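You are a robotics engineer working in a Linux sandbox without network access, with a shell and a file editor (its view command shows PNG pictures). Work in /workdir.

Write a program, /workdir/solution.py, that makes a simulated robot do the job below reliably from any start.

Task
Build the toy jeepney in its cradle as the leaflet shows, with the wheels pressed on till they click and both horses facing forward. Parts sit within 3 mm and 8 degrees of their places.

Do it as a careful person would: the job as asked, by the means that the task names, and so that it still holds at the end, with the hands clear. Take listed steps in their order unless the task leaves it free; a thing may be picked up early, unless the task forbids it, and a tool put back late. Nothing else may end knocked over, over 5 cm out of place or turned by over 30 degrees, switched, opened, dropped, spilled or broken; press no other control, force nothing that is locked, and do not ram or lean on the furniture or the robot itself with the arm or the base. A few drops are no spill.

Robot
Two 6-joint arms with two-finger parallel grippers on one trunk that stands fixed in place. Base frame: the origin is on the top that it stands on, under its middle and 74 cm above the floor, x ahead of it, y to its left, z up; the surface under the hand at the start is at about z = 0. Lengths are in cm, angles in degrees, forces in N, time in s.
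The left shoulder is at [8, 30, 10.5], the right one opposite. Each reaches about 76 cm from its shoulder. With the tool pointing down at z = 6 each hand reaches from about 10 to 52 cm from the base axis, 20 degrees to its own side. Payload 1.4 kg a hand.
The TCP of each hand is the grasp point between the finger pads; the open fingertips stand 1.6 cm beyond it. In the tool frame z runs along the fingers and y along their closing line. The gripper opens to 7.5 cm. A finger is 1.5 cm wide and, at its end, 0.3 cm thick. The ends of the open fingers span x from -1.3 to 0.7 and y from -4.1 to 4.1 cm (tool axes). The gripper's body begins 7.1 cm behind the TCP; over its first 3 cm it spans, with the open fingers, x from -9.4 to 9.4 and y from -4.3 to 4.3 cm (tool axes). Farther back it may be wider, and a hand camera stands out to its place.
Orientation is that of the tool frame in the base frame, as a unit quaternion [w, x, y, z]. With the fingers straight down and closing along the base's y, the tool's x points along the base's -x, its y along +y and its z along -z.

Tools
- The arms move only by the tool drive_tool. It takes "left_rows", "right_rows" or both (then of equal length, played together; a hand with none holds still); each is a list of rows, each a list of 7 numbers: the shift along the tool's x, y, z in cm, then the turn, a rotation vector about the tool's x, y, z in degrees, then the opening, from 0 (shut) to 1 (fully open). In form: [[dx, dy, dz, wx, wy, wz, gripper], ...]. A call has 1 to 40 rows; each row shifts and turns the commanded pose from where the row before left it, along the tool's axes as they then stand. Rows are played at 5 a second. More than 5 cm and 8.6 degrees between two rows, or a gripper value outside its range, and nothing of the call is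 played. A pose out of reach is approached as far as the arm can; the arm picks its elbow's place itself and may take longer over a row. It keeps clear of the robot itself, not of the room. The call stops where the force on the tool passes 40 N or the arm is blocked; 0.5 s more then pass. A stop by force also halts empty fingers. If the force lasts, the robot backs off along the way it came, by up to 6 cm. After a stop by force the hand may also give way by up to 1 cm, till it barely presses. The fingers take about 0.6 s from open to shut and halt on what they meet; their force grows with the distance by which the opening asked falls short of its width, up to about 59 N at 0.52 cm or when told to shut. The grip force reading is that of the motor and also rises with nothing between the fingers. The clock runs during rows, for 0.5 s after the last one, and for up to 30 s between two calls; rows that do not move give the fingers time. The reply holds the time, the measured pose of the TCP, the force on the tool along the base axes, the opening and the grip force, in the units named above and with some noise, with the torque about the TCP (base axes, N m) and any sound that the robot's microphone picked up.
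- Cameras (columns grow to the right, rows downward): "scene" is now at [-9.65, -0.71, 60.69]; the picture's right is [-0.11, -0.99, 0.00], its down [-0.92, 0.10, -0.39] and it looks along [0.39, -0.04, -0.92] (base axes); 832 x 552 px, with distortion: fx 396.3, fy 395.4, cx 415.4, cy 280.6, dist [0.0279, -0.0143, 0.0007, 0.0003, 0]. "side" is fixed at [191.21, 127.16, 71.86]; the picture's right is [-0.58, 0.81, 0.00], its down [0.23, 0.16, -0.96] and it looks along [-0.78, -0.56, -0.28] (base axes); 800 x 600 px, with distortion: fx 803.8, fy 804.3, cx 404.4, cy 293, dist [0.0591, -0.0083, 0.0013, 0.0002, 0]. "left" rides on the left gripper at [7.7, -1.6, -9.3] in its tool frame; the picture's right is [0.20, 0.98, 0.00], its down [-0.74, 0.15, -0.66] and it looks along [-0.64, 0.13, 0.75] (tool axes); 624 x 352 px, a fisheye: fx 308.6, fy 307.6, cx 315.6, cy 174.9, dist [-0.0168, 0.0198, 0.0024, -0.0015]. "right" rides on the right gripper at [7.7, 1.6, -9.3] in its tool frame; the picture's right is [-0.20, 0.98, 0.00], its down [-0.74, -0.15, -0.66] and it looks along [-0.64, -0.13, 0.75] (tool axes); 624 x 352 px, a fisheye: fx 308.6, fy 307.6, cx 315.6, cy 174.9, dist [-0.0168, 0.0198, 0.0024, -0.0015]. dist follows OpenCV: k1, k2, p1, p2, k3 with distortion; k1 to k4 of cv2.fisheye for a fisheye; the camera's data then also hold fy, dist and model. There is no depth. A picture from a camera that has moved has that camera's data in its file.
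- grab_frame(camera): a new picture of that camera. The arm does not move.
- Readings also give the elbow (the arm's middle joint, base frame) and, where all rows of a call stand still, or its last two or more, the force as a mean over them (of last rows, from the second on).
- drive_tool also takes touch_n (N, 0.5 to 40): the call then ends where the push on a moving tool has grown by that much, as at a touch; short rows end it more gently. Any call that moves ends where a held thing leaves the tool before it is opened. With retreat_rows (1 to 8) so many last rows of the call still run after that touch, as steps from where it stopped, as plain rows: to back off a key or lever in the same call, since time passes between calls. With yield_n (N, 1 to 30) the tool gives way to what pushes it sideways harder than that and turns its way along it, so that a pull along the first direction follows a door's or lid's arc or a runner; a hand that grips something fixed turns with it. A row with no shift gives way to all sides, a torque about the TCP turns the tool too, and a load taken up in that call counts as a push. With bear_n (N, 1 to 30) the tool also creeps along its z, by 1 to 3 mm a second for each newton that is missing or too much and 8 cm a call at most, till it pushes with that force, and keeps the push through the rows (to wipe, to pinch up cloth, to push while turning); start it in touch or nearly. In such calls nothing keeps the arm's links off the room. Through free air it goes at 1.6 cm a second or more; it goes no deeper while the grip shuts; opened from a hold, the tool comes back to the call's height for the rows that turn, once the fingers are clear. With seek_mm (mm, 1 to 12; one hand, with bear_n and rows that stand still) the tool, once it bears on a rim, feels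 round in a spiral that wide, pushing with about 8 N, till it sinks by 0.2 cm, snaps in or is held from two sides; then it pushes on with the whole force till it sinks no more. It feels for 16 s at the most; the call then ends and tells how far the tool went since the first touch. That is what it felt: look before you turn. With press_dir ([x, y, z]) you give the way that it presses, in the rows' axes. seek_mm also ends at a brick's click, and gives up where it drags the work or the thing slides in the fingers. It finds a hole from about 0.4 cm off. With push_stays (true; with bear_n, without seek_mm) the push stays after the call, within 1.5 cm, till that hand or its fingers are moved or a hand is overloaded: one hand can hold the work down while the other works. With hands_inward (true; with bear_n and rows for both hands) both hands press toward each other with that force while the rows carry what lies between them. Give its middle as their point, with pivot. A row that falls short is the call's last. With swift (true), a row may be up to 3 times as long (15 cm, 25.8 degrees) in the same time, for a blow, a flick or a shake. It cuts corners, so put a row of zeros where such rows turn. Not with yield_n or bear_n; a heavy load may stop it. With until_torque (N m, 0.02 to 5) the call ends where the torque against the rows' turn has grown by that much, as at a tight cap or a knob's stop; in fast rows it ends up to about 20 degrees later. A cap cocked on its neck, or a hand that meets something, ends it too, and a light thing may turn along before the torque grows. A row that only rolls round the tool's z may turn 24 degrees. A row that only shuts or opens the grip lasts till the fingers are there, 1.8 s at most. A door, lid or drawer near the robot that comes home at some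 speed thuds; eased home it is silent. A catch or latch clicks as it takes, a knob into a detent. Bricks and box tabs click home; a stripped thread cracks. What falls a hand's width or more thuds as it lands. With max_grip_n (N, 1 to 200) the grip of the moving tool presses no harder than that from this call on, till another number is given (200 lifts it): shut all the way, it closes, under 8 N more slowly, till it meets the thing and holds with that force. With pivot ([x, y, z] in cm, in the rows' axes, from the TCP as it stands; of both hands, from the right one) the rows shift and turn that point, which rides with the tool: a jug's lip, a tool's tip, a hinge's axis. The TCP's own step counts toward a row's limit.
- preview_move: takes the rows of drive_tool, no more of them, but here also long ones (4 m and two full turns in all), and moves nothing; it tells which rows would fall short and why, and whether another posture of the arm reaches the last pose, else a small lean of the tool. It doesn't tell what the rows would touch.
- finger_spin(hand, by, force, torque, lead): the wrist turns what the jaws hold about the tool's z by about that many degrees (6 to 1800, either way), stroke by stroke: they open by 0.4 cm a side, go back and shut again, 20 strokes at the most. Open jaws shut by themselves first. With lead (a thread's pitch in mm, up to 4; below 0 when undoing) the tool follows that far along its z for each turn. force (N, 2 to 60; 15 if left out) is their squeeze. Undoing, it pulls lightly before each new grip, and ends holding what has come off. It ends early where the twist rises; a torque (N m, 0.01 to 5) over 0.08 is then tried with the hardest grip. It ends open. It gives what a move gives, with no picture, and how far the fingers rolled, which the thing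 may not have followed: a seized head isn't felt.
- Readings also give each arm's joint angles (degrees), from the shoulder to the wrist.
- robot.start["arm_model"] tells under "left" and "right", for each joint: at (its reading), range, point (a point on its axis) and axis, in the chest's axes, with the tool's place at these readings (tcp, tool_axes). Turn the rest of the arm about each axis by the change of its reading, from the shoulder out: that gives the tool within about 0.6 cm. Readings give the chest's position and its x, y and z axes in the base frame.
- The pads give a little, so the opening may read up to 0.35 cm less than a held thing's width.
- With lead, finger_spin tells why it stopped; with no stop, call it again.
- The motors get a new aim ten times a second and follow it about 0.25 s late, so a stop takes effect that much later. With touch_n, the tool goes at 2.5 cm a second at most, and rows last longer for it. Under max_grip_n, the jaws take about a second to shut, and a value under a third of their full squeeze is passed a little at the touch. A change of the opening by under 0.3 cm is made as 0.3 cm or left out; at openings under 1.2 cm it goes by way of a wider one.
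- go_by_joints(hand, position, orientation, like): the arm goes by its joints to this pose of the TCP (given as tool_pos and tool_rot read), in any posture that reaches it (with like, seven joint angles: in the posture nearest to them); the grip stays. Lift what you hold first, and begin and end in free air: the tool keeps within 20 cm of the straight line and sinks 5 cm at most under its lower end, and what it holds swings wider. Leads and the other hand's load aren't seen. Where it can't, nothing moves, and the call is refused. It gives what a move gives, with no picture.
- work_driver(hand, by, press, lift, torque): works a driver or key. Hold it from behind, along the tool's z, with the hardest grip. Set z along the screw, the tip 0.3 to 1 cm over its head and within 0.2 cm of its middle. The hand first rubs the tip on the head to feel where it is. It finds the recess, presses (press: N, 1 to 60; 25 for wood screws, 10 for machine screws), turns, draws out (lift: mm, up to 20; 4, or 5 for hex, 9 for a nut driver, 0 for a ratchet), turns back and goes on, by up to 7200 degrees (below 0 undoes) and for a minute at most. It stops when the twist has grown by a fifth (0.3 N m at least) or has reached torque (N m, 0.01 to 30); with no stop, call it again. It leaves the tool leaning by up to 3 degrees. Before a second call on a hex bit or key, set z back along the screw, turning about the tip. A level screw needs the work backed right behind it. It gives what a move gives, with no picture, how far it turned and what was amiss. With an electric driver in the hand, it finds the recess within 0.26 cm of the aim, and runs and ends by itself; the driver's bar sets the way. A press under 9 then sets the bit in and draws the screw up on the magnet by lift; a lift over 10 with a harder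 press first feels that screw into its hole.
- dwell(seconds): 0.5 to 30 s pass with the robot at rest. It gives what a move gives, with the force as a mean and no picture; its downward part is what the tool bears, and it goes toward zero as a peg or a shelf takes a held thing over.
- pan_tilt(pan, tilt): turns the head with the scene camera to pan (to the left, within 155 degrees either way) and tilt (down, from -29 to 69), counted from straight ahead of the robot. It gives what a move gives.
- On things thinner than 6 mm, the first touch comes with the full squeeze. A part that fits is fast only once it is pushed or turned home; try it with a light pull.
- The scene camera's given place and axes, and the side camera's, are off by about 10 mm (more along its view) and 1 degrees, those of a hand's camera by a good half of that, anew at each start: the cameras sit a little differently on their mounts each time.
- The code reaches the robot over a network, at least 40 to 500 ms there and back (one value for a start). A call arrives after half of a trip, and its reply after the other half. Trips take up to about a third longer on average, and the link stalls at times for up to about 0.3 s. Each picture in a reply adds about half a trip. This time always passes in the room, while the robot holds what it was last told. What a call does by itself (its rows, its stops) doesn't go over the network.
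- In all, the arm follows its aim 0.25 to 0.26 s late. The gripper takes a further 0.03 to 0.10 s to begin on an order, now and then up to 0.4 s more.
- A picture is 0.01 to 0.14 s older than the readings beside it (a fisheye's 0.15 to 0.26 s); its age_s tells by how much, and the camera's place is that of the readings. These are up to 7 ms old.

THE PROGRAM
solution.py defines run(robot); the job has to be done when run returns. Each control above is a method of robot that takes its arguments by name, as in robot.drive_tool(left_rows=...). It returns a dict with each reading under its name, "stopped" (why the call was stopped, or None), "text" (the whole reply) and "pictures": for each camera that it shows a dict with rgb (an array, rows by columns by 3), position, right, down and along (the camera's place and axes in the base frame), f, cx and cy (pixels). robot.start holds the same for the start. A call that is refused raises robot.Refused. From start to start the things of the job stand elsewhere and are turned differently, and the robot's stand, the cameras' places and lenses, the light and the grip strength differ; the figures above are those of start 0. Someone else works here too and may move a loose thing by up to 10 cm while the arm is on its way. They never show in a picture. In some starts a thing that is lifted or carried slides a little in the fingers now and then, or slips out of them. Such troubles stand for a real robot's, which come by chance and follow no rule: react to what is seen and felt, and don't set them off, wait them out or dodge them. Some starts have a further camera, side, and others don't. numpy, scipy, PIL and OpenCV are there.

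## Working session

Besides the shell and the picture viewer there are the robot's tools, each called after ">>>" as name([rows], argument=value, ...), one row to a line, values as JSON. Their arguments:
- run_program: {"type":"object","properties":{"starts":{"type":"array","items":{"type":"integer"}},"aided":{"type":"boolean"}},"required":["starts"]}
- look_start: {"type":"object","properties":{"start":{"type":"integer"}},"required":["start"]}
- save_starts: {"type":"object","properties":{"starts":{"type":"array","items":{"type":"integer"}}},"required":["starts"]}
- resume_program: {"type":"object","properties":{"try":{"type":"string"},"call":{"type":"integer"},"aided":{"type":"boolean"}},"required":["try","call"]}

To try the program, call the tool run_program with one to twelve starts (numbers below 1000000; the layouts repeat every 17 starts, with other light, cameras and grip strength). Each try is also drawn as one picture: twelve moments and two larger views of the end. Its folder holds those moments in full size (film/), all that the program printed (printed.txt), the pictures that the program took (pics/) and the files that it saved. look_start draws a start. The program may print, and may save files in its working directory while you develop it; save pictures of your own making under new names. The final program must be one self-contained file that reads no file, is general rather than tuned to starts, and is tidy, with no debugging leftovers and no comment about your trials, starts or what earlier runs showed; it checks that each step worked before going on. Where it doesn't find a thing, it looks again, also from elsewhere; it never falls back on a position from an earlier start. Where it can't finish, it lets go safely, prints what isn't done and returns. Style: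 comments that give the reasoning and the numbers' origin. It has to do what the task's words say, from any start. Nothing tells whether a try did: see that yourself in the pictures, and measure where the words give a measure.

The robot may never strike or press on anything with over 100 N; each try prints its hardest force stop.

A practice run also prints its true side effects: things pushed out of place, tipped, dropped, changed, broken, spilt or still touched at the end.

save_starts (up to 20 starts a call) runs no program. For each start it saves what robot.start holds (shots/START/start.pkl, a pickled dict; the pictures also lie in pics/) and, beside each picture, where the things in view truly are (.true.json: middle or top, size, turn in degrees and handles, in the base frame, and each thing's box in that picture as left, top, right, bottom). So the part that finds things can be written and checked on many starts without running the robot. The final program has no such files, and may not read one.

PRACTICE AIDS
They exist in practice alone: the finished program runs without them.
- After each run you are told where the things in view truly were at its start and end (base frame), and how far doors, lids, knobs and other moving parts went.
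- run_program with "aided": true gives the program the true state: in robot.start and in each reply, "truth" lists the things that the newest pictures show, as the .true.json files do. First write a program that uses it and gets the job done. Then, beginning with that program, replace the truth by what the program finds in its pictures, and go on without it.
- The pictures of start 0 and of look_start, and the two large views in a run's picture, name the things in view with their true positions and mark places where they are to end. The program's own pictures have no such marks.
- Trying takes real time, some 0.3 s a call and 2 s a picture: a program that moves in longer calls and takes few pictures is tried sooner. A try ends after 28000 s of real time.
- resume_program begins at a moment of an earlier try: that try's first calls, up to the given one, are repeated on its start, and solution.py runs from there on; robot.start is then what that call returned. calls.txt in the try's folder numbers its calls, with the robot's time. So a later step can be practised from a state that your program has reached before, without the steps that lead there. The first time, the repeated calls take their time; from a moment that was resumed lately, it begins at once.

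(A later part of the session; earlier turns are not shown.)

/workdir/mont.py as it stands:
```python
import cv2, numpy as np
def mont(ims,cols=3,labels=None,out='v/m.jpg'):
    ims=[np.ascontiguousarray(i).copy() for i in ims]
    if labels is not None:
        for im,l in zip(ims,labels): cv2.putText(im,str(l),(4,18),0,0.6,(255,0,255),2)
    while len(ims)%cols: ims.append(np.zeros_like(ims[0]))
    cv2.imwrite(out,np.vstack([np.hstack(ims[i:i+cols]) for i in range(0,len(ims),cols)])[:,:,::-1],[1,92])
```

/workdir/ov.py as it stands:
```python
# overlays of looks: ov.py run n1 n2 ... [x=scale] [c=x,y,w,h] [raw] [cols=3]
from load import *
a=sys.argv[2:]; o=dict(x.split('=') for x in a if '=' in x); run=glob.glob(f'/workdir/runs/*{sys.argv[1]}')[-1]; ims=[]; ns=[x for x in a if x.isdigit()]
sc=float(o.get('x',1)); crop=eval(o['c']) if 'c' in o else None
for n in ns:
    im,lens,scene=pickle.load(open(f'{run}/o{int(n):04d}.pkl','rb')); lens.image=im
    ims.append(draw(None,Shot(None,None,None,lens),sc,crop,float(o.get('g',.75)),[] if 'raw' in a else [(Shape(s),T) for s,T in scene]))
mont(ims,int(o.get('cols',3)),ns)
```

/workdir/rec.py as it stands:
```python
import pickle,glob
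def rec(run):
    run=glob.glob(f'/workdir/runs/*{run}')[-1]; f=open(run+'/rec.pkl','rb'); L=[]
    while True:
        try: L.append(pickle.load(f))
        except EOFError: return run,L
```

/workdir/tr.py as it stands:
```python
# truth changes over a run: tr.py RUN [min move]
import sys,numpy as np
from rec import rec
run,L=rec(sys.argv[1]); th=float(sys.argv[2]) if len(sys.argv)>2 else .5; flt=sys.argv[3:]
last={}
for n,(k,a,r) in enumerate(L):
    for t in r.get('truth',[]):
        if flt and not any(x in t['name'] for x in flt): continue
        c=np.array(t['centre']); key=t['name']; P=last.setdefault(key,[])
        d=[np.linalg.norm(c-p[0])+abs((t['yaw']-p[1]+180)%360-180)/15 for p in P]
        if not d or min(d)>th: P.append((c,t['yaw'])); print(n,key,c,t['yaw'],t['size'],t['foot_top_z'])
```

View /workdir/v/m.jpg

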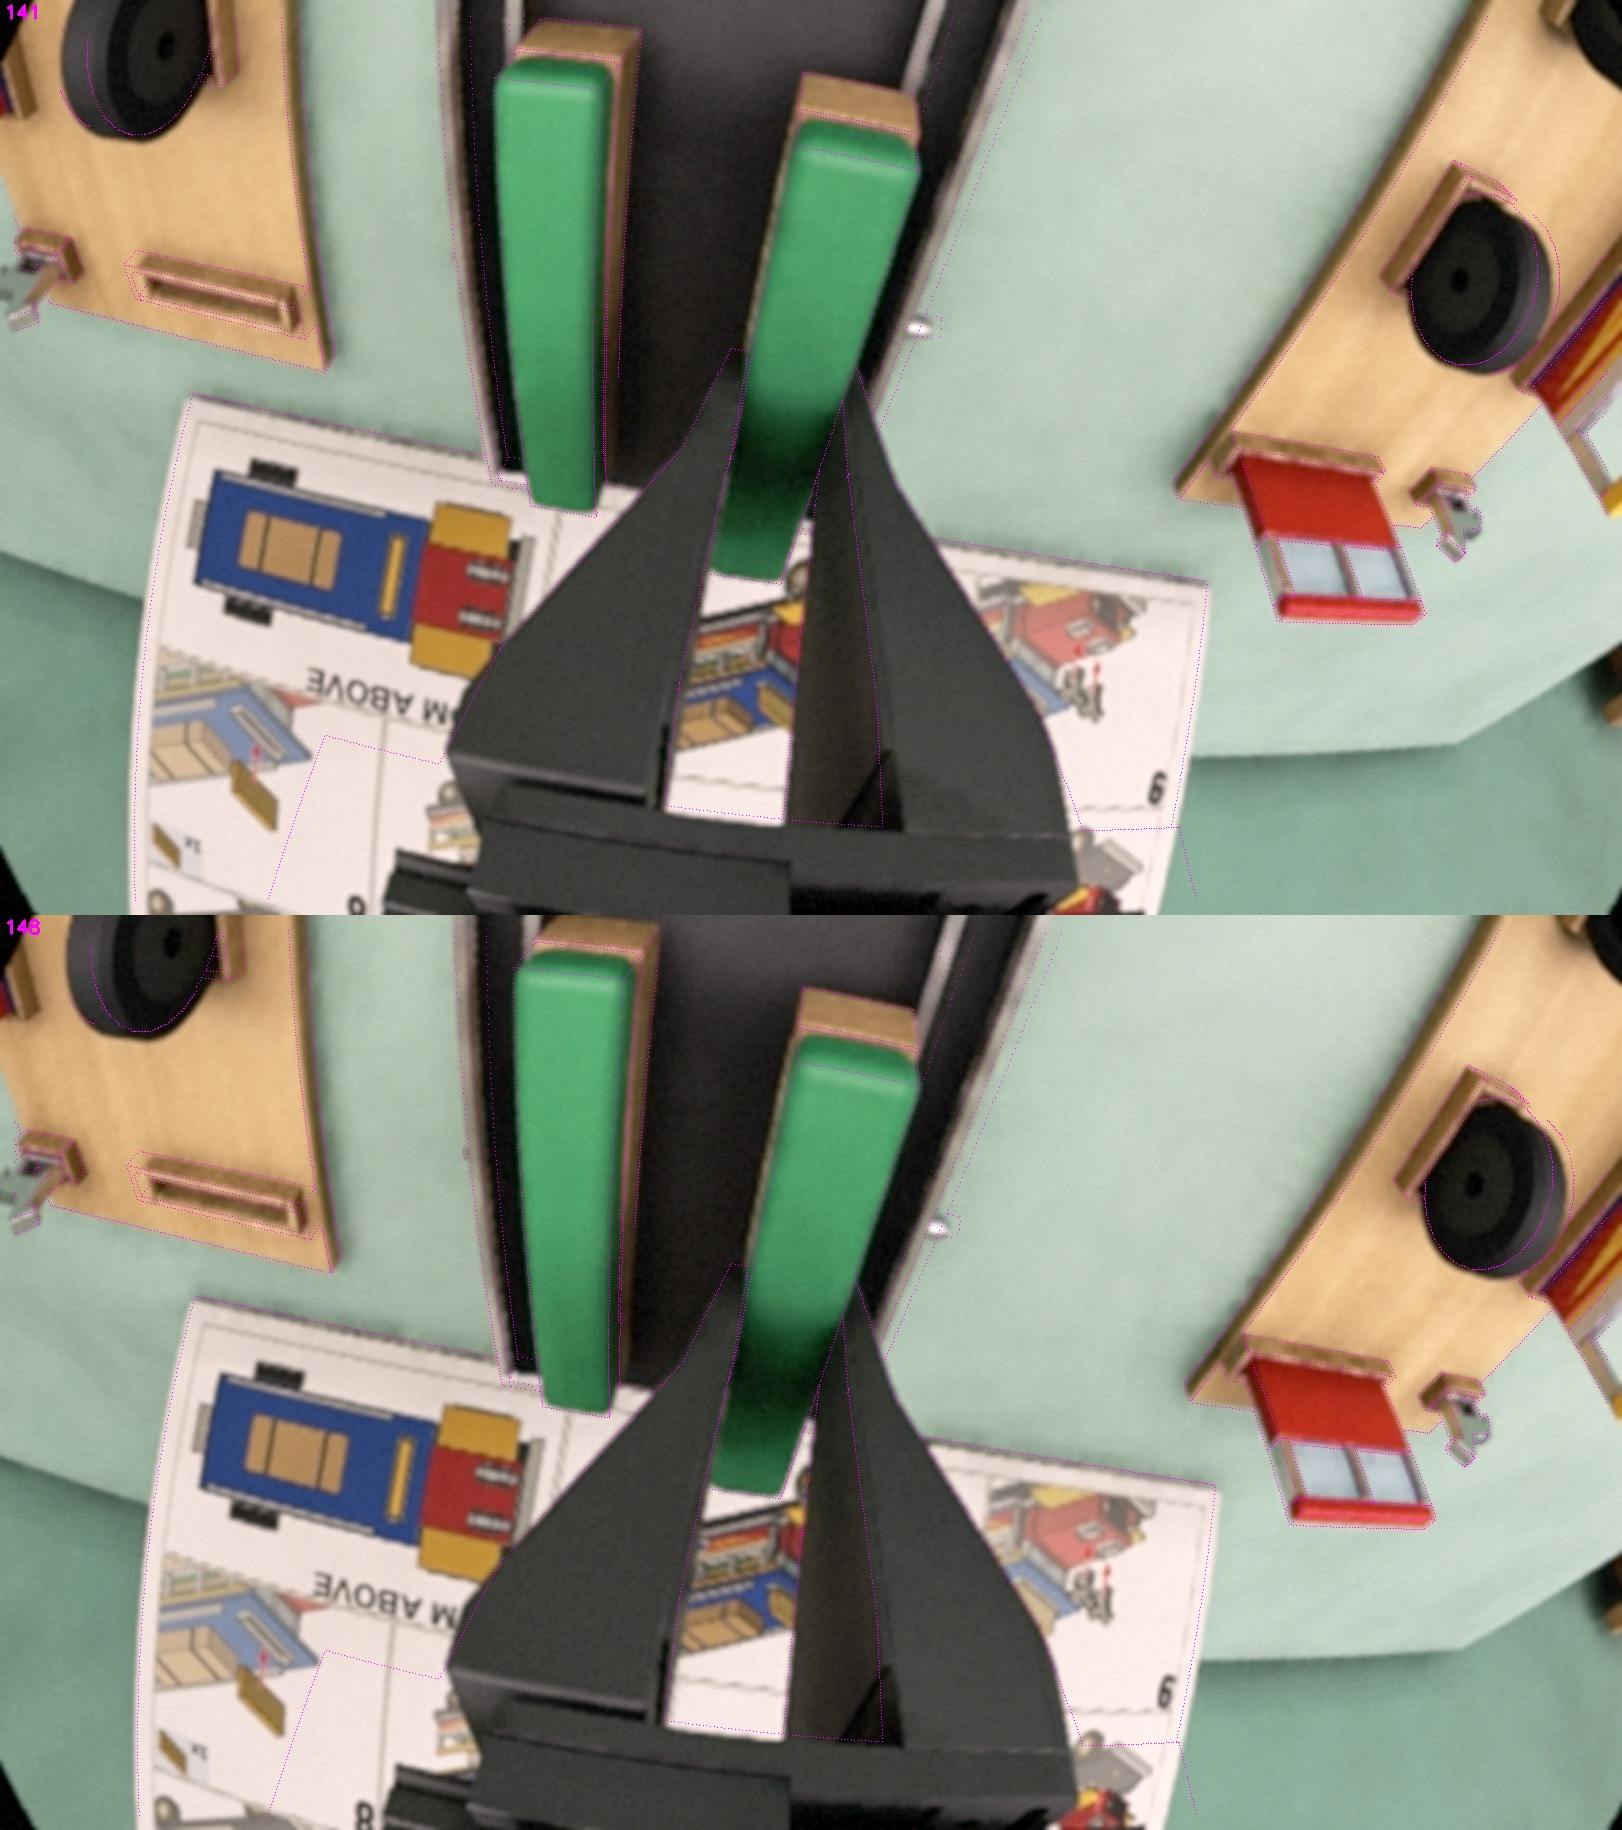

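```bash
cd /workdir && export OMP_NUM_THREADS=1 && for s in 17 18 19 20 21 22 25 26 30 31 33 37; do echo -n "$s: "; grep -o "chassis!\? [0-9.]*/[0-9.]*/[0-9]*" runs/012_start$s/log.txt | awk -F'[ /]' '$4>200{print $2}' | sort -n | awk '{a[NR]=$1} END{print NR, a[int(NR*.1)+1], a[int(NR/2)], a[int(NR*.9)]}'; done; python ov.py 012_start31 119 121 139 141 cols=2 x=3.6 c=130,0,280,220
```

```text
17: 44 0.40 0.53 0.68
18: 41 0.34 0.49 0.66
19: 33 0.47 0.55 0.64
20: 26 0.37 0.59 0.65
21: 41 0.42 0.51 0.63
22: 37 0.41 0.48 0.64
25: 35 0.47 0.54 0.67
26: 23 0.39 0.49 0.65
30: 23 0.38 0.47 0.61
31: 65 0.37 0.46 0.63
33: 44 0.38 0.53 0.60
37: 43 0.45 0.54 0.68
```

View /workdir/v/m.jpg

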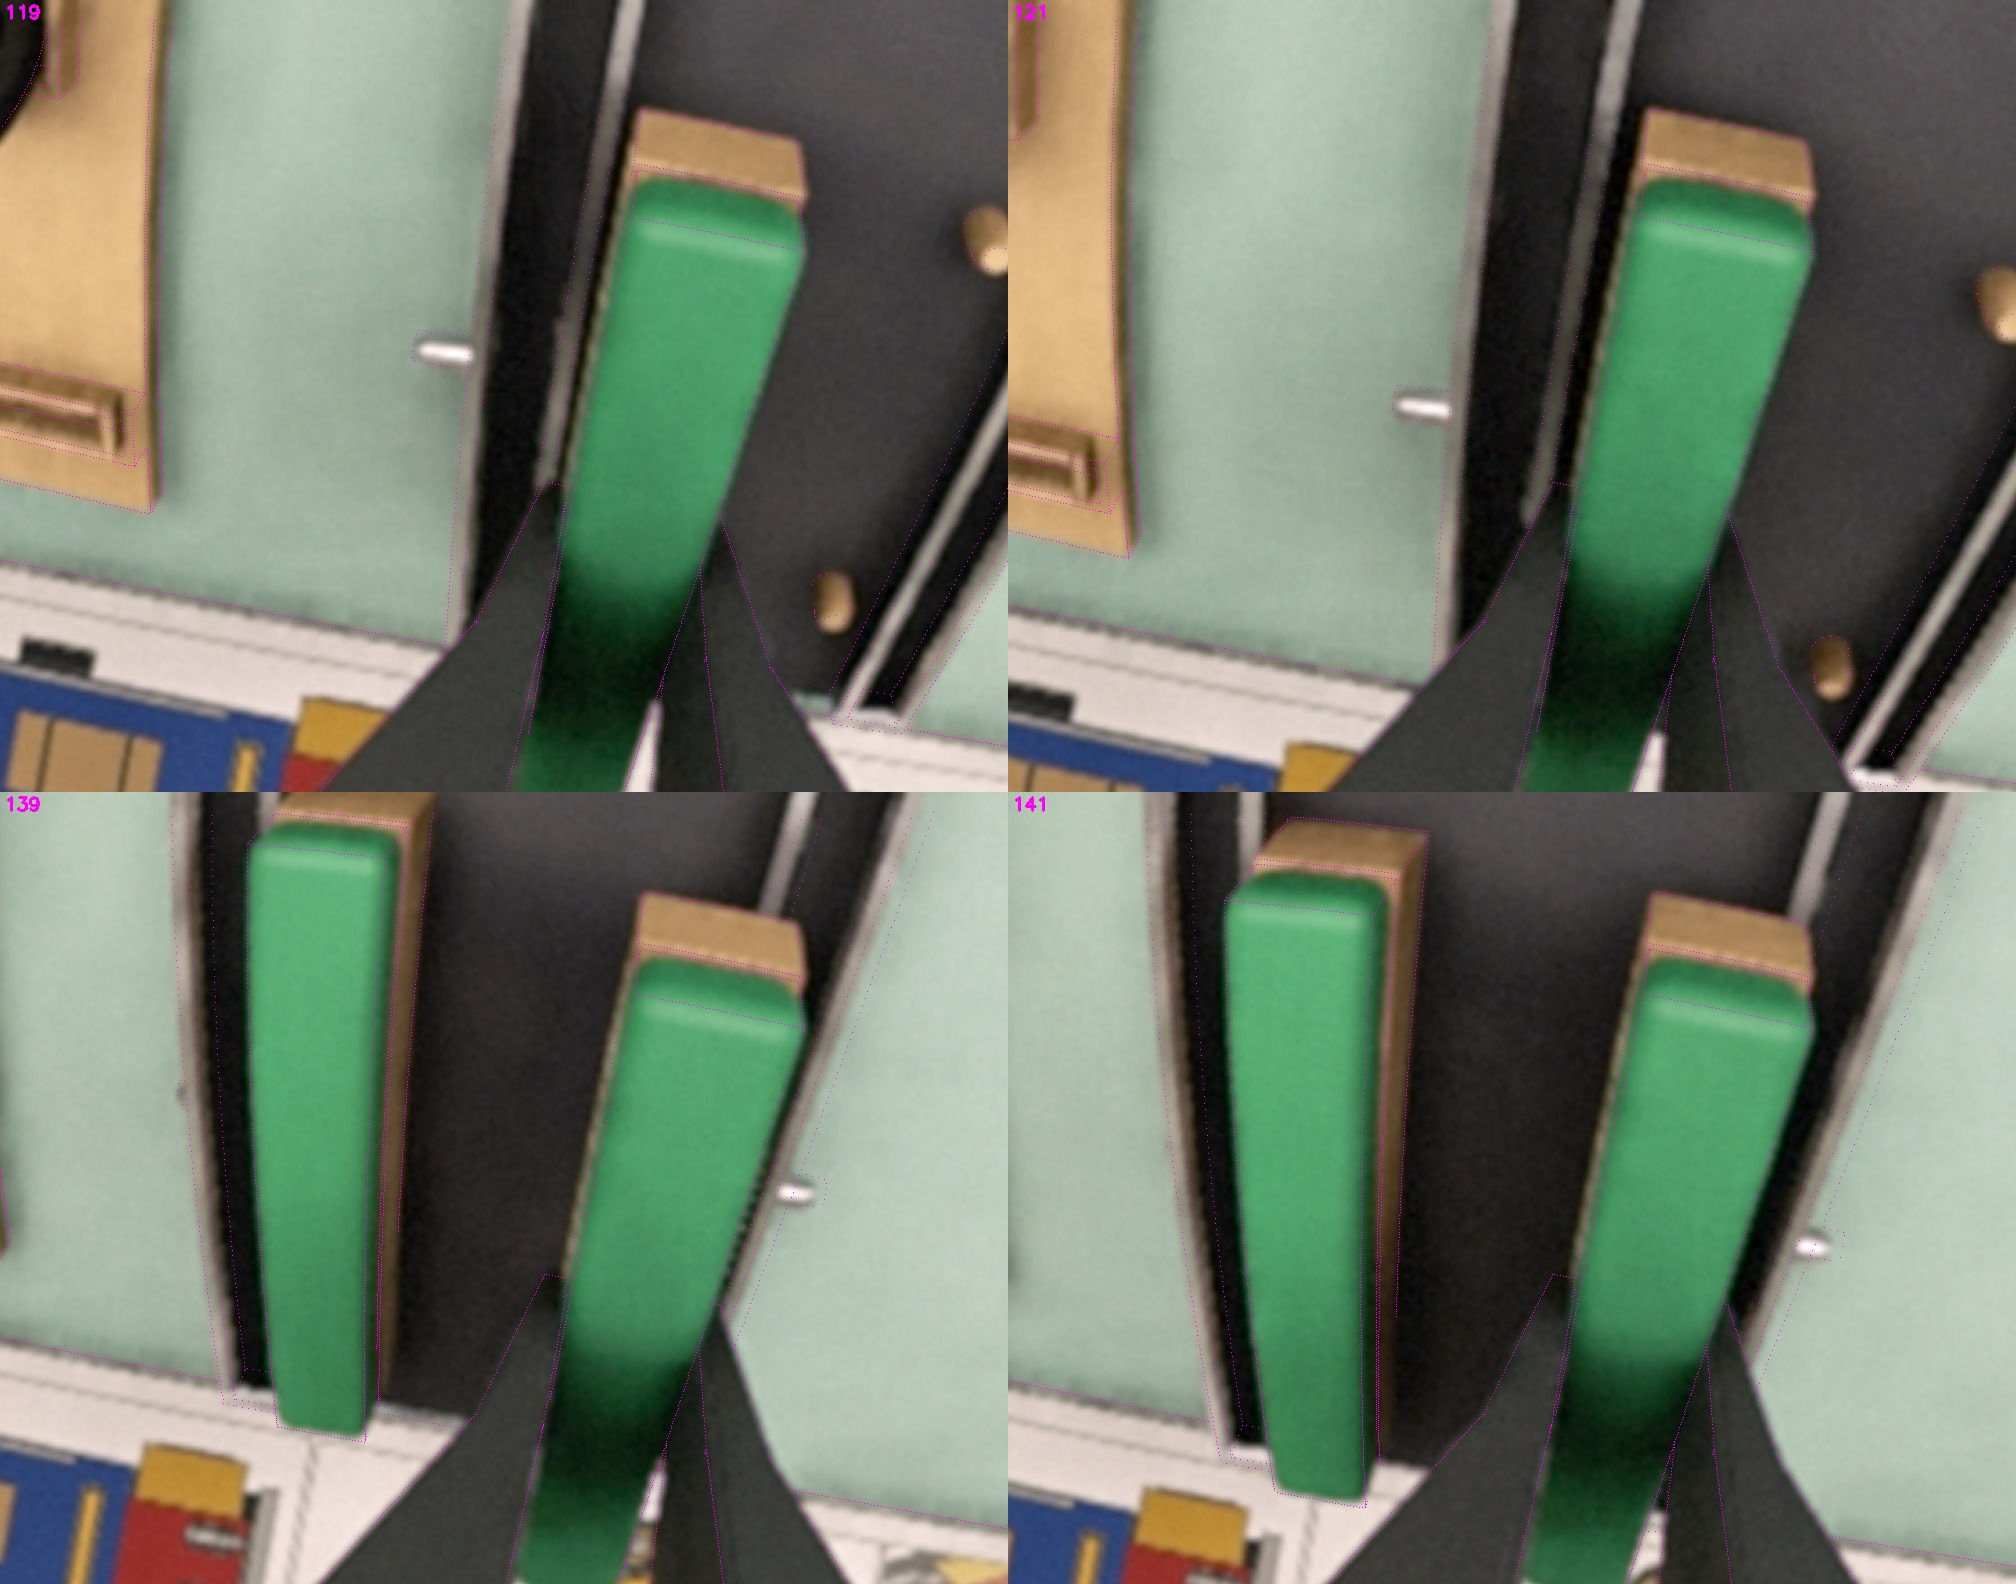

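```bash
cd /workdir
awk '$1>=44 && $1<=57' runs/012_start19/log.txt | cut -c1-190; for s in 19 20 22 26 30 33; do echo == $s; grep " drag " runs/012_start$s/log.txt | awk '{print $1}' | tr '\n' ' '; echo; done; python tr.py 012_start22 0.4 bonnet | head -12| cut -c1-100; python tr.py 012_start26 0.4 bonnet | head -6| cut -c1-100; python tr.py 012_start30 0.4 bench | head -10| cut -c1-100;  python tr.py 012_start20 0.4 bench | head -16| cut -c1-100; python tr.py 012_start33 0.4 bench | head -12| cut -c1-100
```

```text
  44   76.5   8.6m   look hand 0.68/0.9/747, chassis 0.55/1.7/652, bench 0.83/0.6/330, left board 0.87/1.2/329, right board 0.83/0.9/308 || true 5.7 -1.9 5.9 yaw 180 err -0.09 0.02 -0.04
  44   76.5   8.6m   LEFT bench -0.01 0.06 0.02 | -0.0 -0.1 -0.1
  44   76.5   8.6m    corners 0.02 0.03 0.02 0.03 0.14 0.12 0.14 0.12 0.01 0.06
  44   76.5   8.7m    drag 77.62 22.69 2.86 -5.73 -4.02 0.00 5.02 1.59 2.86 0.08 2.37 -1.21
  45   87.1   9.7m l rows 15  lag -0.02 0.30 0.16 | 0.2 0.1 -0.3 F -2 0 2 w 4.02  
  46   87.1   9.8m   look hand 0.84/0.2/625, bench 0.68/1.4/377, bonnet 0.42/0.7/506 || true 20.2 26.2 1.1 yaw -82 err 0.07 0.08 -0.06
  47   89.5  10.0m l rows 3  lag -0.29 -0.13 -0.08 | 0.6 -0.2 -0.1 F 12 0 -1 w 0.0  
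  48   89.5  10.1m   look hand 0.73/3.2/425, bench 0.63/1.4/563, left board! 0.35/1.1/116, bonnet 0.37/1.8/234 || true 20.2 26.2 1.1 yaw -82 err 0.06 0.05 -0.05
  49   92.0  10.3m l rows 4  lag 0.15 0.38 0.07 | 0.0 0.2 0.4 F -8 -0 1 w 0.0  
  50   92.0  10.4m   look hand 0.76/3.2/421, bench 0.67/3.4/544, left board! 0.30/1.8/46, bonnet! 0.25/0.6/210 || true 20.2 26.2 1.1 yaw -82 err 0.08 0.08 -0.06
  51   94.1  10.6m l rows 3  lag -0.03 0.24 -0.08 | -0.2 0.3 0.4 F 9 0 -0 w 0.0  
  52   95.4  10.7m l rows 2  lag 0.10 0.48 0.06 | -0.4 0.4 0.3 F -7 -1 0 w 0.0  
  53   96.5  10.8m l rows 2  lag -0.03 0.20 0.03 | -0.2 0.3 0.2 F 4 0 1 w 0.0  
  54  101.5  11.2m l rows 21  lag -0.12 -0.25 -0.18 | 0.2 0.1 -0.2 F 0 1 -3 w 0.0  
  55  102.9  11.4m l rows 3  lag -0.05 -0.04 -0.16 | 0.1 0.0 -0.1 F 7 1 -1 w 0.0  
  56  105.5  11.5m l rows 8  lag -0.13 0.19 -0.17 | -0.1 0.1 -0.3 F 10 -2 2 w 7.49  
  57  105.5  11.6m   look hand 0.79/0.5/873, chassis 0.53/1.1/373, left board 0.79/0.5/176, sign 0.80/1.2/83 
  57  105.5  11.7m   fit bench 76 17 54 0.72/8.2
  57  105.5  11.8m    drag 77.41 22.53 2.86 -5.74 -4.00 0.00 5.02 1.59 2.86 0.08 2.37 -1.21
== 19
44 57 68 79 92 104 115 128 141 152 
== 20
21 61 
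== 22
29 42 55 70 
== 26
24 37 
== 30
18 29 42 
== 33
46 
0 toy bonnet [76.9 56.3  2. ] 143.0 [7.2, 11.2, 4.0] [0.0, 4.0]
37 toy bonnet [74.7 52.7  2. ] 144.0 [7.2, 11.2, 4.0] [0.0, 4.0]
52 toy bonnet [74.1 53.8  2. ] 135.0 [7.2, 11.2, 4.0] [0.0, 4.0]
65 toy bonnet [65.6 57.9  2. ] 133.0 [7.2, 11.2, 4.0] [0.0, 4.0]
78 toy bonnet [57.4 53.7  2. ] 134.0 [7.2, 11.2, 4.0] [0.0, 4.0]
101 toy bonnet [57.4 53.6  3.5] 135.0 [7.2, 11.2, 4.0] [1.3, 5.8]
103 toy bonnet [28.2 43.5  4.7] 47.0 [7.2, 11.2, 4.0] [2.7, 6.8]
105 toy bonnet [27.5 43.   2.5] 47.0 [7.2, 11.2, 4.0] [0.5, 4.5]
107 toy bonnet [27.7 43.2  2.1] 48.0 [7.2, 11.2, 4.0] [0.0, 4.1]
118 toy bonnet [27.5 43.2  3.3] 47.0 [7.2, 11.2, 4.0] [1.3, 5.3]
120 toy bonnet [37.  26.5  9.4] -44.0 [7.2, 11.2, 4.0] [7.4, 11.5]
122 toy bonnet [37.  26.4  8. ] -45.0 [7.2, 11.2, 4.0] [5.9, 10.0]
0 toy bonnet [76.1 41.   2. ] 29.0 [7.2, 11.2, 4.0] [0.0, 4.0]
32 toy bonnet [75.6 42.3  2. ] 0.0 [7.2, 11.2, 4.0] [0.0, 4.0]
47 toy bonnet [71.4 36.3  2. ] 3.0 [7.2, 11.2, 4.0] [0.0, 4.0]
62 toy bonnet [71.1 36.2  2.9] 3.0 [7.2, 11.2, 4.0] [0.9, 5.0]
64 toy bonnet [36.9 26.7  9.3] -44.0 [7.2, 11.2, 4.0] [7.3, 11.4]
66 toy bonnet [37.  26.4  8. ] -46.0 [7.2, 11.2, 4.0] [6.0, 10.0]
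0 toy bench [65.9 28.3  1.1] -46.0 [10.0, 1.6, 2.2] [0.0, 2.2]
0 toy bench [73.9 51.6  1.1] -48.0 [10.0, 1.6, 2.2] [0.0, 2.2]
26 toy bench [74.  53.   1.1] -62.0 [10.0, 1.6, 2.2] [0.0, 2.2]
39 toy bench [69.6 53.4  1.1] -90.0 [10.0, 1.6, 2.2] [0.0, 2.2]
50 toy bench [66.7 51.8  1.1] -93.0 [10.0, 1.6, 2.2] [0.0, 2.2]
75 toy bench [66.6 51.8  1.3] -99.0 [10.0, 1.6, 2.2] [0.0, 2.7]
76 toy bench [66.6 51.7  2.9] -99.0 [10.0, 1.6, 2.2] [1.5, 4.2]
78 toy bench [12.3 -5.1  3.6] 24.0 [10.0, 1.6, 2.2] [2.4, 4.8]
80 toy bench [12.2 -5.4  1.3] 24.0 [10.0, 1.6, 2.2] [0.2, 2.4]
92 toy bench [12.3 -5.6  2.4] 23.0 [10.0, 1.6, 2.2] [1.3, 3.5]
0 toy bench [79.4 28.9  1.1] -64.0 [10.0, 1.6, 2.2] [0.0, 2.2]
0 toy bench [79.2 47.6  1.1] 165.0 [10.0, 1.6, 2.2] [0.0, 2.2]
29 toy bench [70.9 30.9  1.1] -58.0 [10.0, 1.6, 2.2] [0.0, 2.2]
42 toy bench [71.4 31.2  1.4] -47.0 [10.0, 1.6, 2.2] [0.1, 2.7]
44 toy bench [71.2 31.2  2.8] -47.0 [10.0, 1.6, 2.2] [1.5, 4.1]
46 toy bench [49.3 11.9  8.6] -45.0 [10.0, 1.6, 2.2] [7.3, 9.8]
48 toy bench [49.4 11.8  7.4] -44.0 [10.0, 1.6, 2.2] [6.1, 8.8]
50 toy bench [49.4 11.5  7. ] -44.0 [10.0, 1.6, 2.2] [5.7, 8.3]
55 toy bench [49.4 11.4  6.1] -45.0 [10.0, 1.6, 2.2] [5.0, 7.2]
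69 toy bench [72.9 41.4  1.1] 173.0 [10.0, 1.6, 2.2] [0.0, 2.2]
82 toy bench [72.8 41.2  2.5] 173.0 [10.0, 1.6, 2.2] [1.4, 3.6]
84 toy bench [52.3 14.5  8. ] 135.0 [10.0, 1.6, 2.2] [6.9, 9.1]
86 toy bench [52.4 14.   7.4] 134.0 [10.0, 1.6, 2.2] [6.3, 8.5]
88 toy bench [52.3 13.9  6.9] 134.0 [10.0, 1.6, 2.2] [5.7, 8.0]
96 toy bench [52.1 14.2  6.8] 135.0 [10.0, 1.6, 2.2] [5.5, 8.1]
108 toy bench [52.2 14.2  6.4] 134.0 [10.0, 1.6, 2.2] [5.2, 7.6]
0 toy bench [61.4 42.3  1.1] 113.0 [10.0, 1.6, 2.2] [0.0, 2.2]
0 toy bench [80.7 30.8  1.1] 3.0 [10.0, 1.6, 2.2] [0.0, 2.2]
33 toy bench [61.9 42.5  1.3] 111.0 [10.0, 1.6, 2.2] [0.0, 2.6]
34 toy bench [62.  42.6  2.9] 111.0 [10.0, 1.6, 2.2] [1.6, 4.2]
36 toy bench [45.8  8.2  8.3] -45.0 [10.0, 1.6, 2.2] [7.1, 9.5]
38 toy bench [46.   7.9  7.2] -45.0 [10.0, 1.6, 2.2] [6.0, 8.4]
40 toy bench [45.8  8.   6.6] -45.0 [10.0, 1.6, 2.2] [5.4, 7.7]
43 toy bench [45.9  8.   6. ] -45.0 [10.0, 1.6, 2.2] [4.8, 7.1]
55 toy bench [80.6 31.6  1.1] -9.0 [10.0, 1.6, 2.2] [0.0, 2.2]
69 toy bench [80.8 30.4  1.4] -27.0 [10.0, 1.6, 2.2] [0.0, 2.8]
70 toy bench [80.2 30.4  1.8] -27.0 [10.0, 1.6, 2.2] [0.3, 3.4]
72 toy bench [49.2 10.7  8.9] -46.0 [10.0, 1.6, 2.2] [7.4, 10.4]
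```

```bash
cd /workdir && ls runs/012_start19 | head -20; ls runs/012_start19/film; python ov.py 012_start19 46 48 50 cols=2 x=1.4
```

```text
calls.txt
ck_12.pkl
ck_13.pkl
ck_4.pkl
ck_5.pkl
ck_7.pkl
film
film.png
log.txt
o0021.pkl
o0023.pkl
o0025.pkl
o0027.pkl
o0032.pkl
o0034.pkl
o0036.pkl
o0044.pkl
o0046.pkl
o0048.pkl
o0050.pkl
00_0s.png
01_38s.png
02_59s.png
03_87s.png
04_117s.png
05_158s.png
06_203s.png
07_258s.png
08_310s.png
09_396s.png
10_475s.png
11_591s.png
```

View /workdir/v/m.jpg

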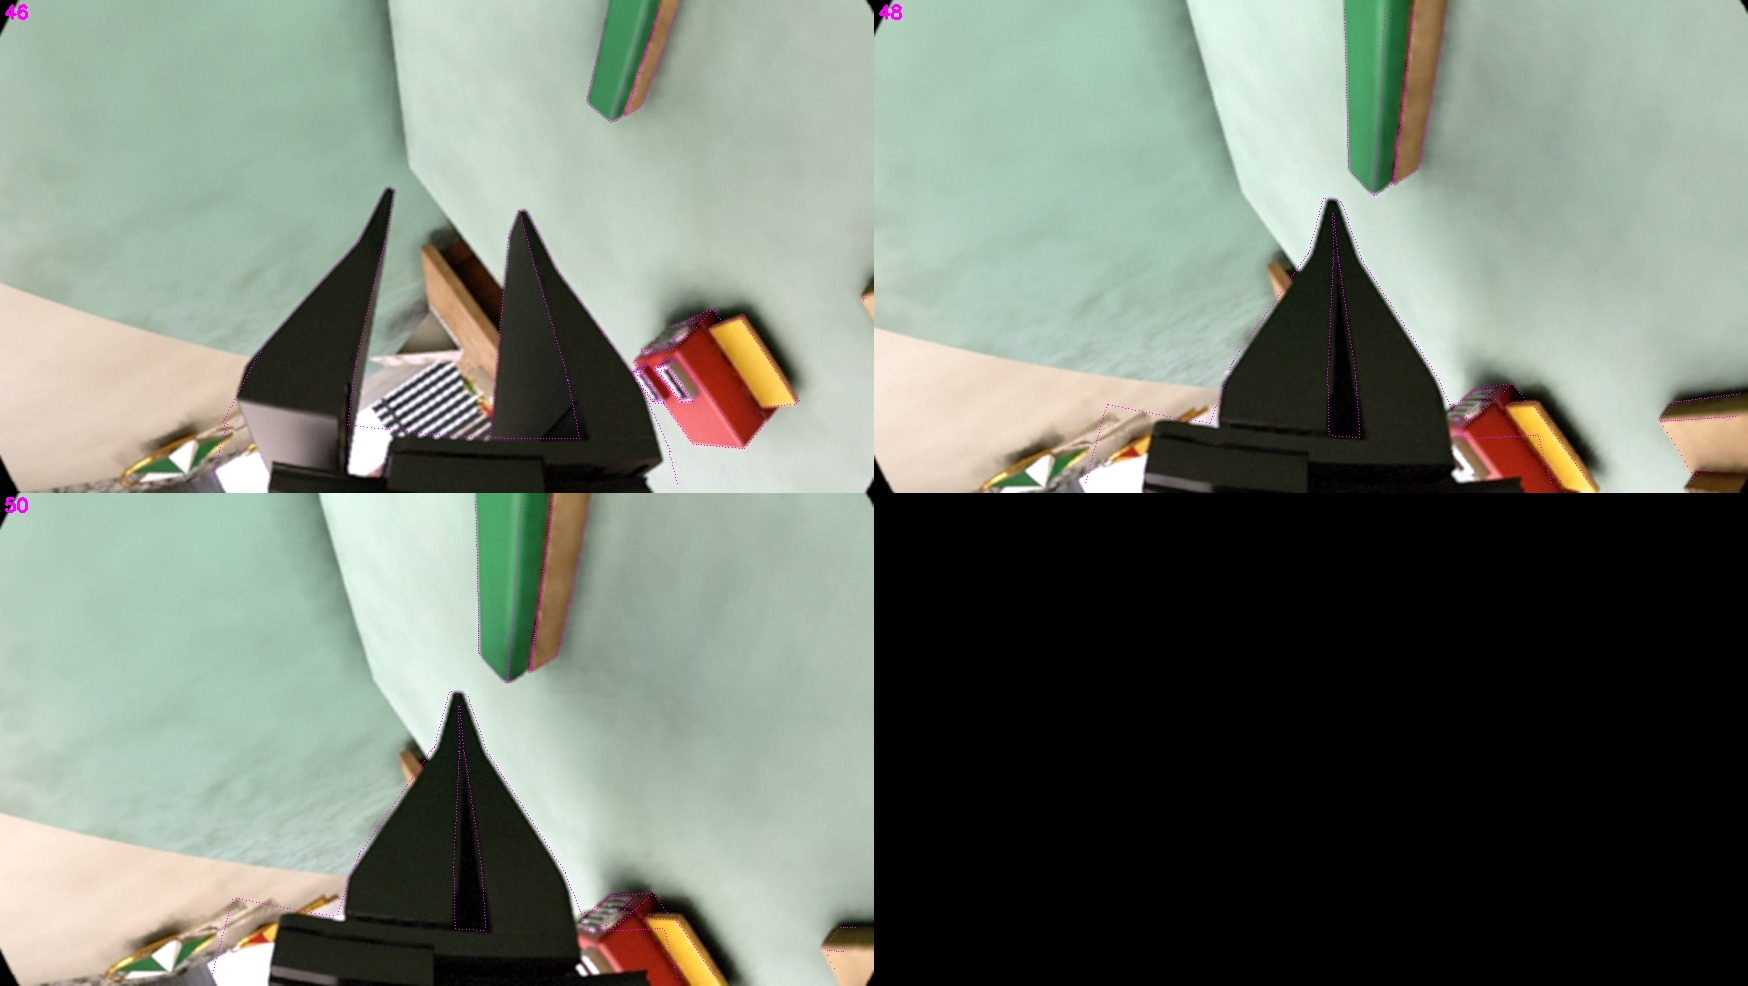

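View /workdir/runs/012_start19/film/03_87s.png

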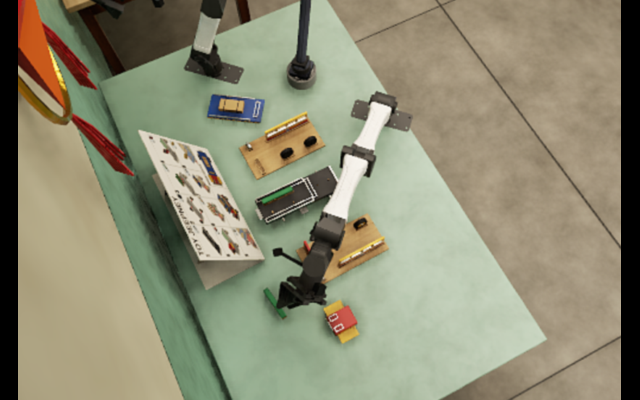

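```bash
cd /workdir && export OMP_NUM_THREADS=1 && cat t25.py; cat load.py; cat src/a_geom.py | sed -n 1,170p
```

```text
# take costs of stock parts in all layouts
from load import *
for s in range(17):
    W=true_world(s)
    for H in W.hands.values(): H.parking=np.r_[(-1 if H.name=='right' else 1)*1.8,FOLDED,0]
    H=W.hands['left']; o=[]
    for t in W.things:
        r=np.linalg.norm(t.pose[:2,3]-H.links.foot[:2])
        if t.kind in('horse','windscreen') and r>52:
            P=Planner(W,t,[x for x in W.things if x.kind in('wheel','panel','bench','windscreen','roof','sign','bonnet') and x is not t and (t.kind=='horse' or x.kind in('wheel','bench'))]); m=P.best(P.take,None)
            d=t.pose[:3,3]-H.links.foot; rel=(yaw_of(t.pose)-np.arctan2(d[1],d[0]))/DEG
            o.append(f'{t.kind[:5]} r{r:.0f} rel {(rel+180)%360-180:.0f} {m.hand.name[0]} c{m.cost:.1f} w{m.width} skew {np.round(rotvec(m.skew[:3,:3])/DEG)} tilt {np.degrees(np.arccos(-(t.pose@m.grip@m.skew)[2,2])):.0f}')
    print(s,' | '.join(o),flush=True)
import glob,pickle,time,os,sys
TR={'print':False,'log':[]}
def trace(what,*a):
    if 'hook' in TR: TR['hook'](what,*a)
for f in sorted(glob.glob('/workdir/src/*.py')): exec(compile(open(f).read(),f,'exec'))
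np.set_printoptions(precision=2,suppress=True,linewidth=170)
from mont import mont
def draw(world,shot,scale=1,crop=None,gam=.8,scene=None):
    if scene is None:
        shot.hand.stand_at(shot.q,shot.width); scene=world.scene(shot.hand)
    im=cv2.resize((255*np.clip(shot.view.image/255.,0,1)**gam).astype(np.uint8),None,fx=scale,fy=scale,interpolation=cv2.INTER_CUBIC)
    for j in range(len(scene)):
        e=Edges(shot.view,[scene[j]]+scene[:j]+scene[j+1:],3/scale,2000)
        q=np.rint((e.pixels+.5)*scale-.5).astype(int); im[q[:,1],q[:,0]]=(255,0,255)
    if crop: x,y,w,h=[int(c*scale) for c in crop]; im=im[y:y+h,x:x+w]
    return im
NAMES={'jeepney chassis':'chassis','jeepney leaflet':'leaflet','toy roof':'roof','toy bonnet':'bonnet','toy bench':'bench','route sign':'sign','parts board':'board','toy wheel':'wheel','side panel':'panel','toy horse':'horse','windscreen':'windscreen'}
def survey(s):
    start=pickle.load(open(f'/workdir/shots/{s%17}/start.pkl','rb'))
    _,L=pickle.load(open(sorted(glob.glob(f'/workdir/runs/00[678]_start{s}/log.pkl'))[-1],'rb'))
    tr={}
    for h,r,g in L:
        for t in g['truth']: tr[NAMES.get(t['name']),tuple(t['centre'])]=t
    W=World(start); shots=[]
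    for h,r,g in L:
        H=W.hands[h]; shots.append(Shot(H,H.links.inverse(quaternion_pose(r,h))[0][0],r[h+'_width'],View(g['pictures'][h])))
    return W,shots,tr
def true_world(s):
    """World with true poses"""
    import lay
    start=pickle.load(open(f'/workdir/shots/{s}/start.pkl','rb')); tr={}
    for t in lay.things(s): tr[NAMES.get(t['name']),tuple(t['centre'])]=t
    for f in glob.glob(f'/workdir/runs/00[467]_start{s}/log.pkl'):
        L=pickle.load(open(f,'rb'))
        for x in (L[1] if isinstance(L,tuple) else L):
            for t in x[-1].get('truth',[]): tr[NAMES.get(t['name']),tuple(t['centre'])]=t
    W=World(start); z=spread(.01,.01)
    for h,H in W.hands.items(): H.stand_at(np.radians([0,-20,90,80,0,0]),7.5)
    g=lambda k:[t for (kk,_),t in tr.items() if kk==k]
    t=g('chassis')[0]; C=flat(*t['centre'][:2],t['yaw']*DEG); W.add('chassis').put(None,C,z)
    for t in g('panel'):
        side=1 if apply(inv(C),t['centre'])[1]>0 else -1
        b=W.add('left board' if side>0 else 'right board'); b.put(None,flat(*t['centre'][:2],t['yaw']*DEG)@shift(4,-4*side,0),z)
        for k,T,_ in board_slots(side)[:5 if side>0 else 4]: W.add(k).put(b,T,z)
    for t in g('leaflet')[:1]: W.add('leaflet').put(None,flat(*t['centre'][:2],(t['yaw']+90)*DEG),z)
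    if not g('leaflet'): W.add('leaflet').put(None,C@shift(28,-2,0),z)
    for k in ('bench','bonnet','roof','sign'):
        for t in g(k): W.add(k).put(None,flat(*t['centre'][:2],t['yaw']*DEG,.8*(k=='sign' and s==5)),z)
    return W
import collections
import functools
import itertools

import cv2
import numpy as np
from scipy.ndimage import minimum_filter
from scipy.sparse.csgraph import dijkstra
from scipy.spatial import cKDTree
from scipy.spatial.transform import Rotation

# ----------------------------------------------------------------------------------------------
# Poses are 4 x 4 matrices; lengths are in cm and angles in radians unless a name says degrees.
# ----------------------------------------------------------------------------------------------
DEG = np.pi / 180
UP = np.array([0.0, 0.0, 1.0])


def rot(v):
    return cv2.Rodrigues(np.asarray(v, float))[0]


def rotvec(R):
    return Rotation.from_matrix(R).as_rotvec()


def pose(R=None, p=(0, 0, 0)):
    T = np.eye(4)
    if R is not None:
        T[:3, :3] = R
    T[:3, 3] = p
    return T


def shift(x, y=None, z=None):
    return pose(None, x if y is None else (x, y, z))


def flat(x, y, yaw, z=0.0):
    return pose(rot([0, 0, yaw]), (x, y, z))


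def inv(T):
    return pose(T[:3, :3].T, -T[:3, :3].T @ T[:3, 3])


def apply(T, P):
    return np.asarray(P) @ T[:3, :3].T + T[:3, 3]


def twist(d):
    """The pose for a small step d = (shift, rotation vector)."""
    return pose(rot(d[3:]), d[:3])


def untwist(T):
    return np.r_[T[:3, 3], rotvec(T[:3, :3])]


def adjoint(T):
    """Turns a small step in T's own axes into the same step in the axes that T is given in."""
    R = T[:3, :3]
    return np.block([[R, np.cross(T[:3, 3], R.T).T], [np.zeros((3, 3)), R]])


def yaw_of(T):
    return np.arctan2(T[1, 0] - T[0, 1], T[0, 0] + T[1, 1])


def unit(v):
    return v / (np.linalg.norm(v, axis=-1, keepdims=True) + 1e-12)


# ----------------------------------------------------------------------------------------------
# Shapes: every thing is a union of convex solids, each with a colour class.
# ----------------------------------------------------------------------------------------------
TABLE, BLACK, CHROME, WOOD, RED, YELLOW, BLUE, GREEN, ANY, FINGER, PAPER, LIGHT, CREAM = range(13)


def prism(outline, axis, lo, hi, colour, far=None, smooth=False):
    """An outline in the two other axes, drawn out along `axis`; `far` is its shape at `hi`."""
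    rings = [np.insert(np.array(o, float), axis, v, axis=1)
             for o, v in ((outline, lo), (outline if far is None else far, hi))]
    return rings[0], rings[1], colour, smooth


def box(x0, x1, y0, y1, z0, z1, colour):
    return prism([(x0, y0), (x1, y0), (x1, y1), (x0, y1)], 2, z0, z1, colour)


def rod(centre, radius, axis, lo, hi, colour, far=None, sides=12):
    a = (np.arange(sides) + 0.5) * 2 * np.pi / sides
    ring = np.c_[np.cos(a), np.sin(a)] / np.sqrt(np.cos(np.pi / sides))
    return prism(centre + radius * ring, axis, lo, hi, colour,
                 centre + (far or radius) * ring, smooth=True)


def socket(x, y, half_x, half_y, wall, z0, z1, colour):
    """Four walls round an opening of the given half sizes."""
    X, Y = half_x + wall, half_y + wall
    return [box(x - X, x + X, y + s * half_y, y + s * Y, z0, z1, colour) for s in (-1, 1)] + \
           [box(x + s * half_x, x + s * X, y - half_y, y + half_y, z0, z1, colour) for s in (-1, 1)]


def moved(solids, T):
    return [(apply(T, a), apply(T, b), *rest) for a, b, *rest in solids]


class Shape:
    """The faces of some solids, for casting rays, and their edges, for matching with pictures."""

    def __init__(self, solids):
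        self.solids = solids
        normals, offsets, colours, first, edges = [], [], [], [], []
        for index, (a, b, colour, smooth) in enumerate(solids):
            n, k = len(a), sum(map(len, normals))
            a1, b1 = np.roll(a, -1, 0), np.roll(b, -1, 0)
            N = unit(np.vstack([np.cross(b1 - a, b - a1), np.cross(a, a1).sum(0), np.cross(b, b1).sum(0)]))
            on = np.vstack([(a + a1 + b + b1) / 4, a.mean(0), b.mean(0)])
            N *= np.sign(((on - (a + b).mean(0) / 2) * N).sum(1))[:, None]
            normals.append(N)
            offsets.append((N * on).sum(1))
            colours += [colour] * (n + 2)
            first.append(k)
            for i in range(n):
                edges += [(a[i], a1[i], k + i, k + n, False, index), (b[i], b1[i], k + i, k + n + 1, False, index),
                          (a[i], b[i], k + i, k + (i - 1) % n, smooth, index)]
        self.normal, self.offset = np.vstack(normals), np.concatenate(offsets)
        self.colour, self.first = np.array(colours), np.array(first + [len(colours)])
        self.a, self.b, self.face1, self.face2, self.smooth, self.owner = map(np.array, zip(*edges))
        corners = [np.vstack(s[:2]) for s in solids]
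        self.lo, self.hi = np.array([c.min(0) for c in corners]), np.array([c.max(0) for c in corners])
        self.centre = (self.lo.min(0) + self.hi.max(0)) / 2
        self.radius = np.linalg.norm(self.hi.max(0) - self.centre)

    def cast(self, eye, rays):
        """Distance to the first face that each unit ray meets (inf for none), and that face."""
        depth, face = np.full(len(rays), np.inf), np.zeros(len(rays), int)
        step = 1 / (rays.T + 1e-12)
        near, far = np.zeros((len(self.lo), len(rays))), np.inf
        for k in range(3):
            t0, t1 = np.outer(self.lo[:, k] - eye[k], step[k]), np.outer(self.hi[:, k] - eye[k], step[k])
            near, far = np.maximum(near, np.minimum(t0, t1)), np.minimum(far, np.maximum(t0, t1))
        in_bounds = near <= far
        for s in np.flatnonzero(in_bounds.any(1)):
            i, f = np.flatnonzero(in_bounds[s]), slice(self.first[s], self.first[s + 1])
            slope = rays[i] @ self.normal[f].T + 1e-12
            t = (self.offset[f] - self.normal[f] @ eye) / slope
            entries = np.where(slope < 0, t, -np.inf)
            entry = entries.max(1)
            hit = (entry < np.where(slope > 0, t, np.inf).min(1)) & (entry > 0) & (entry < depth[i])
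            depth[i[hit]], face[i[hit]] = entry[hit], entries[hit].argmax(1) + self.first[s]
        return depth, face

    def distance(self, P):
        """Distance of points from the shape: exact for boxes, else it errs on the small side."""
        to_faces = np.maximum.reduceat(P @ self.normal.T - self.offset, self.first[:-1], axis=1)
        to_box = sum(np.maximum(np.abs(P[:, k, None] - (lo + hi) / 2) - (hi - lo) / 2, 0) ** 2
                     for k, (lo, hi) in enumerate(zip(self.lo.T, self.hi.T)))
        return np.where(to_faces > 0, np.maximum(to_faces, np.sqrt(to_box)), to_faces).min(1)

    def skin(self):
        """Points along all edges, about a centimetre apart."""
        spacing = 1.2
        counts = np.ceil(np.linalg.norm(self.b - self.a, axis=1) / spacing).astype(int) + 1
        P = np.vstack([np.linspace(a, b, n) for a, b, n in zip(self.a, self.b, counts)])
        cells = np.rint(P / (0.7 * spacing))
        outer_first = np.argsort(-np.linalg.norm(P - self.centre, axis=1))
        return P[outer_first][np.unique(cells[outer_first], axis=0, return_index=True)[1]]
```

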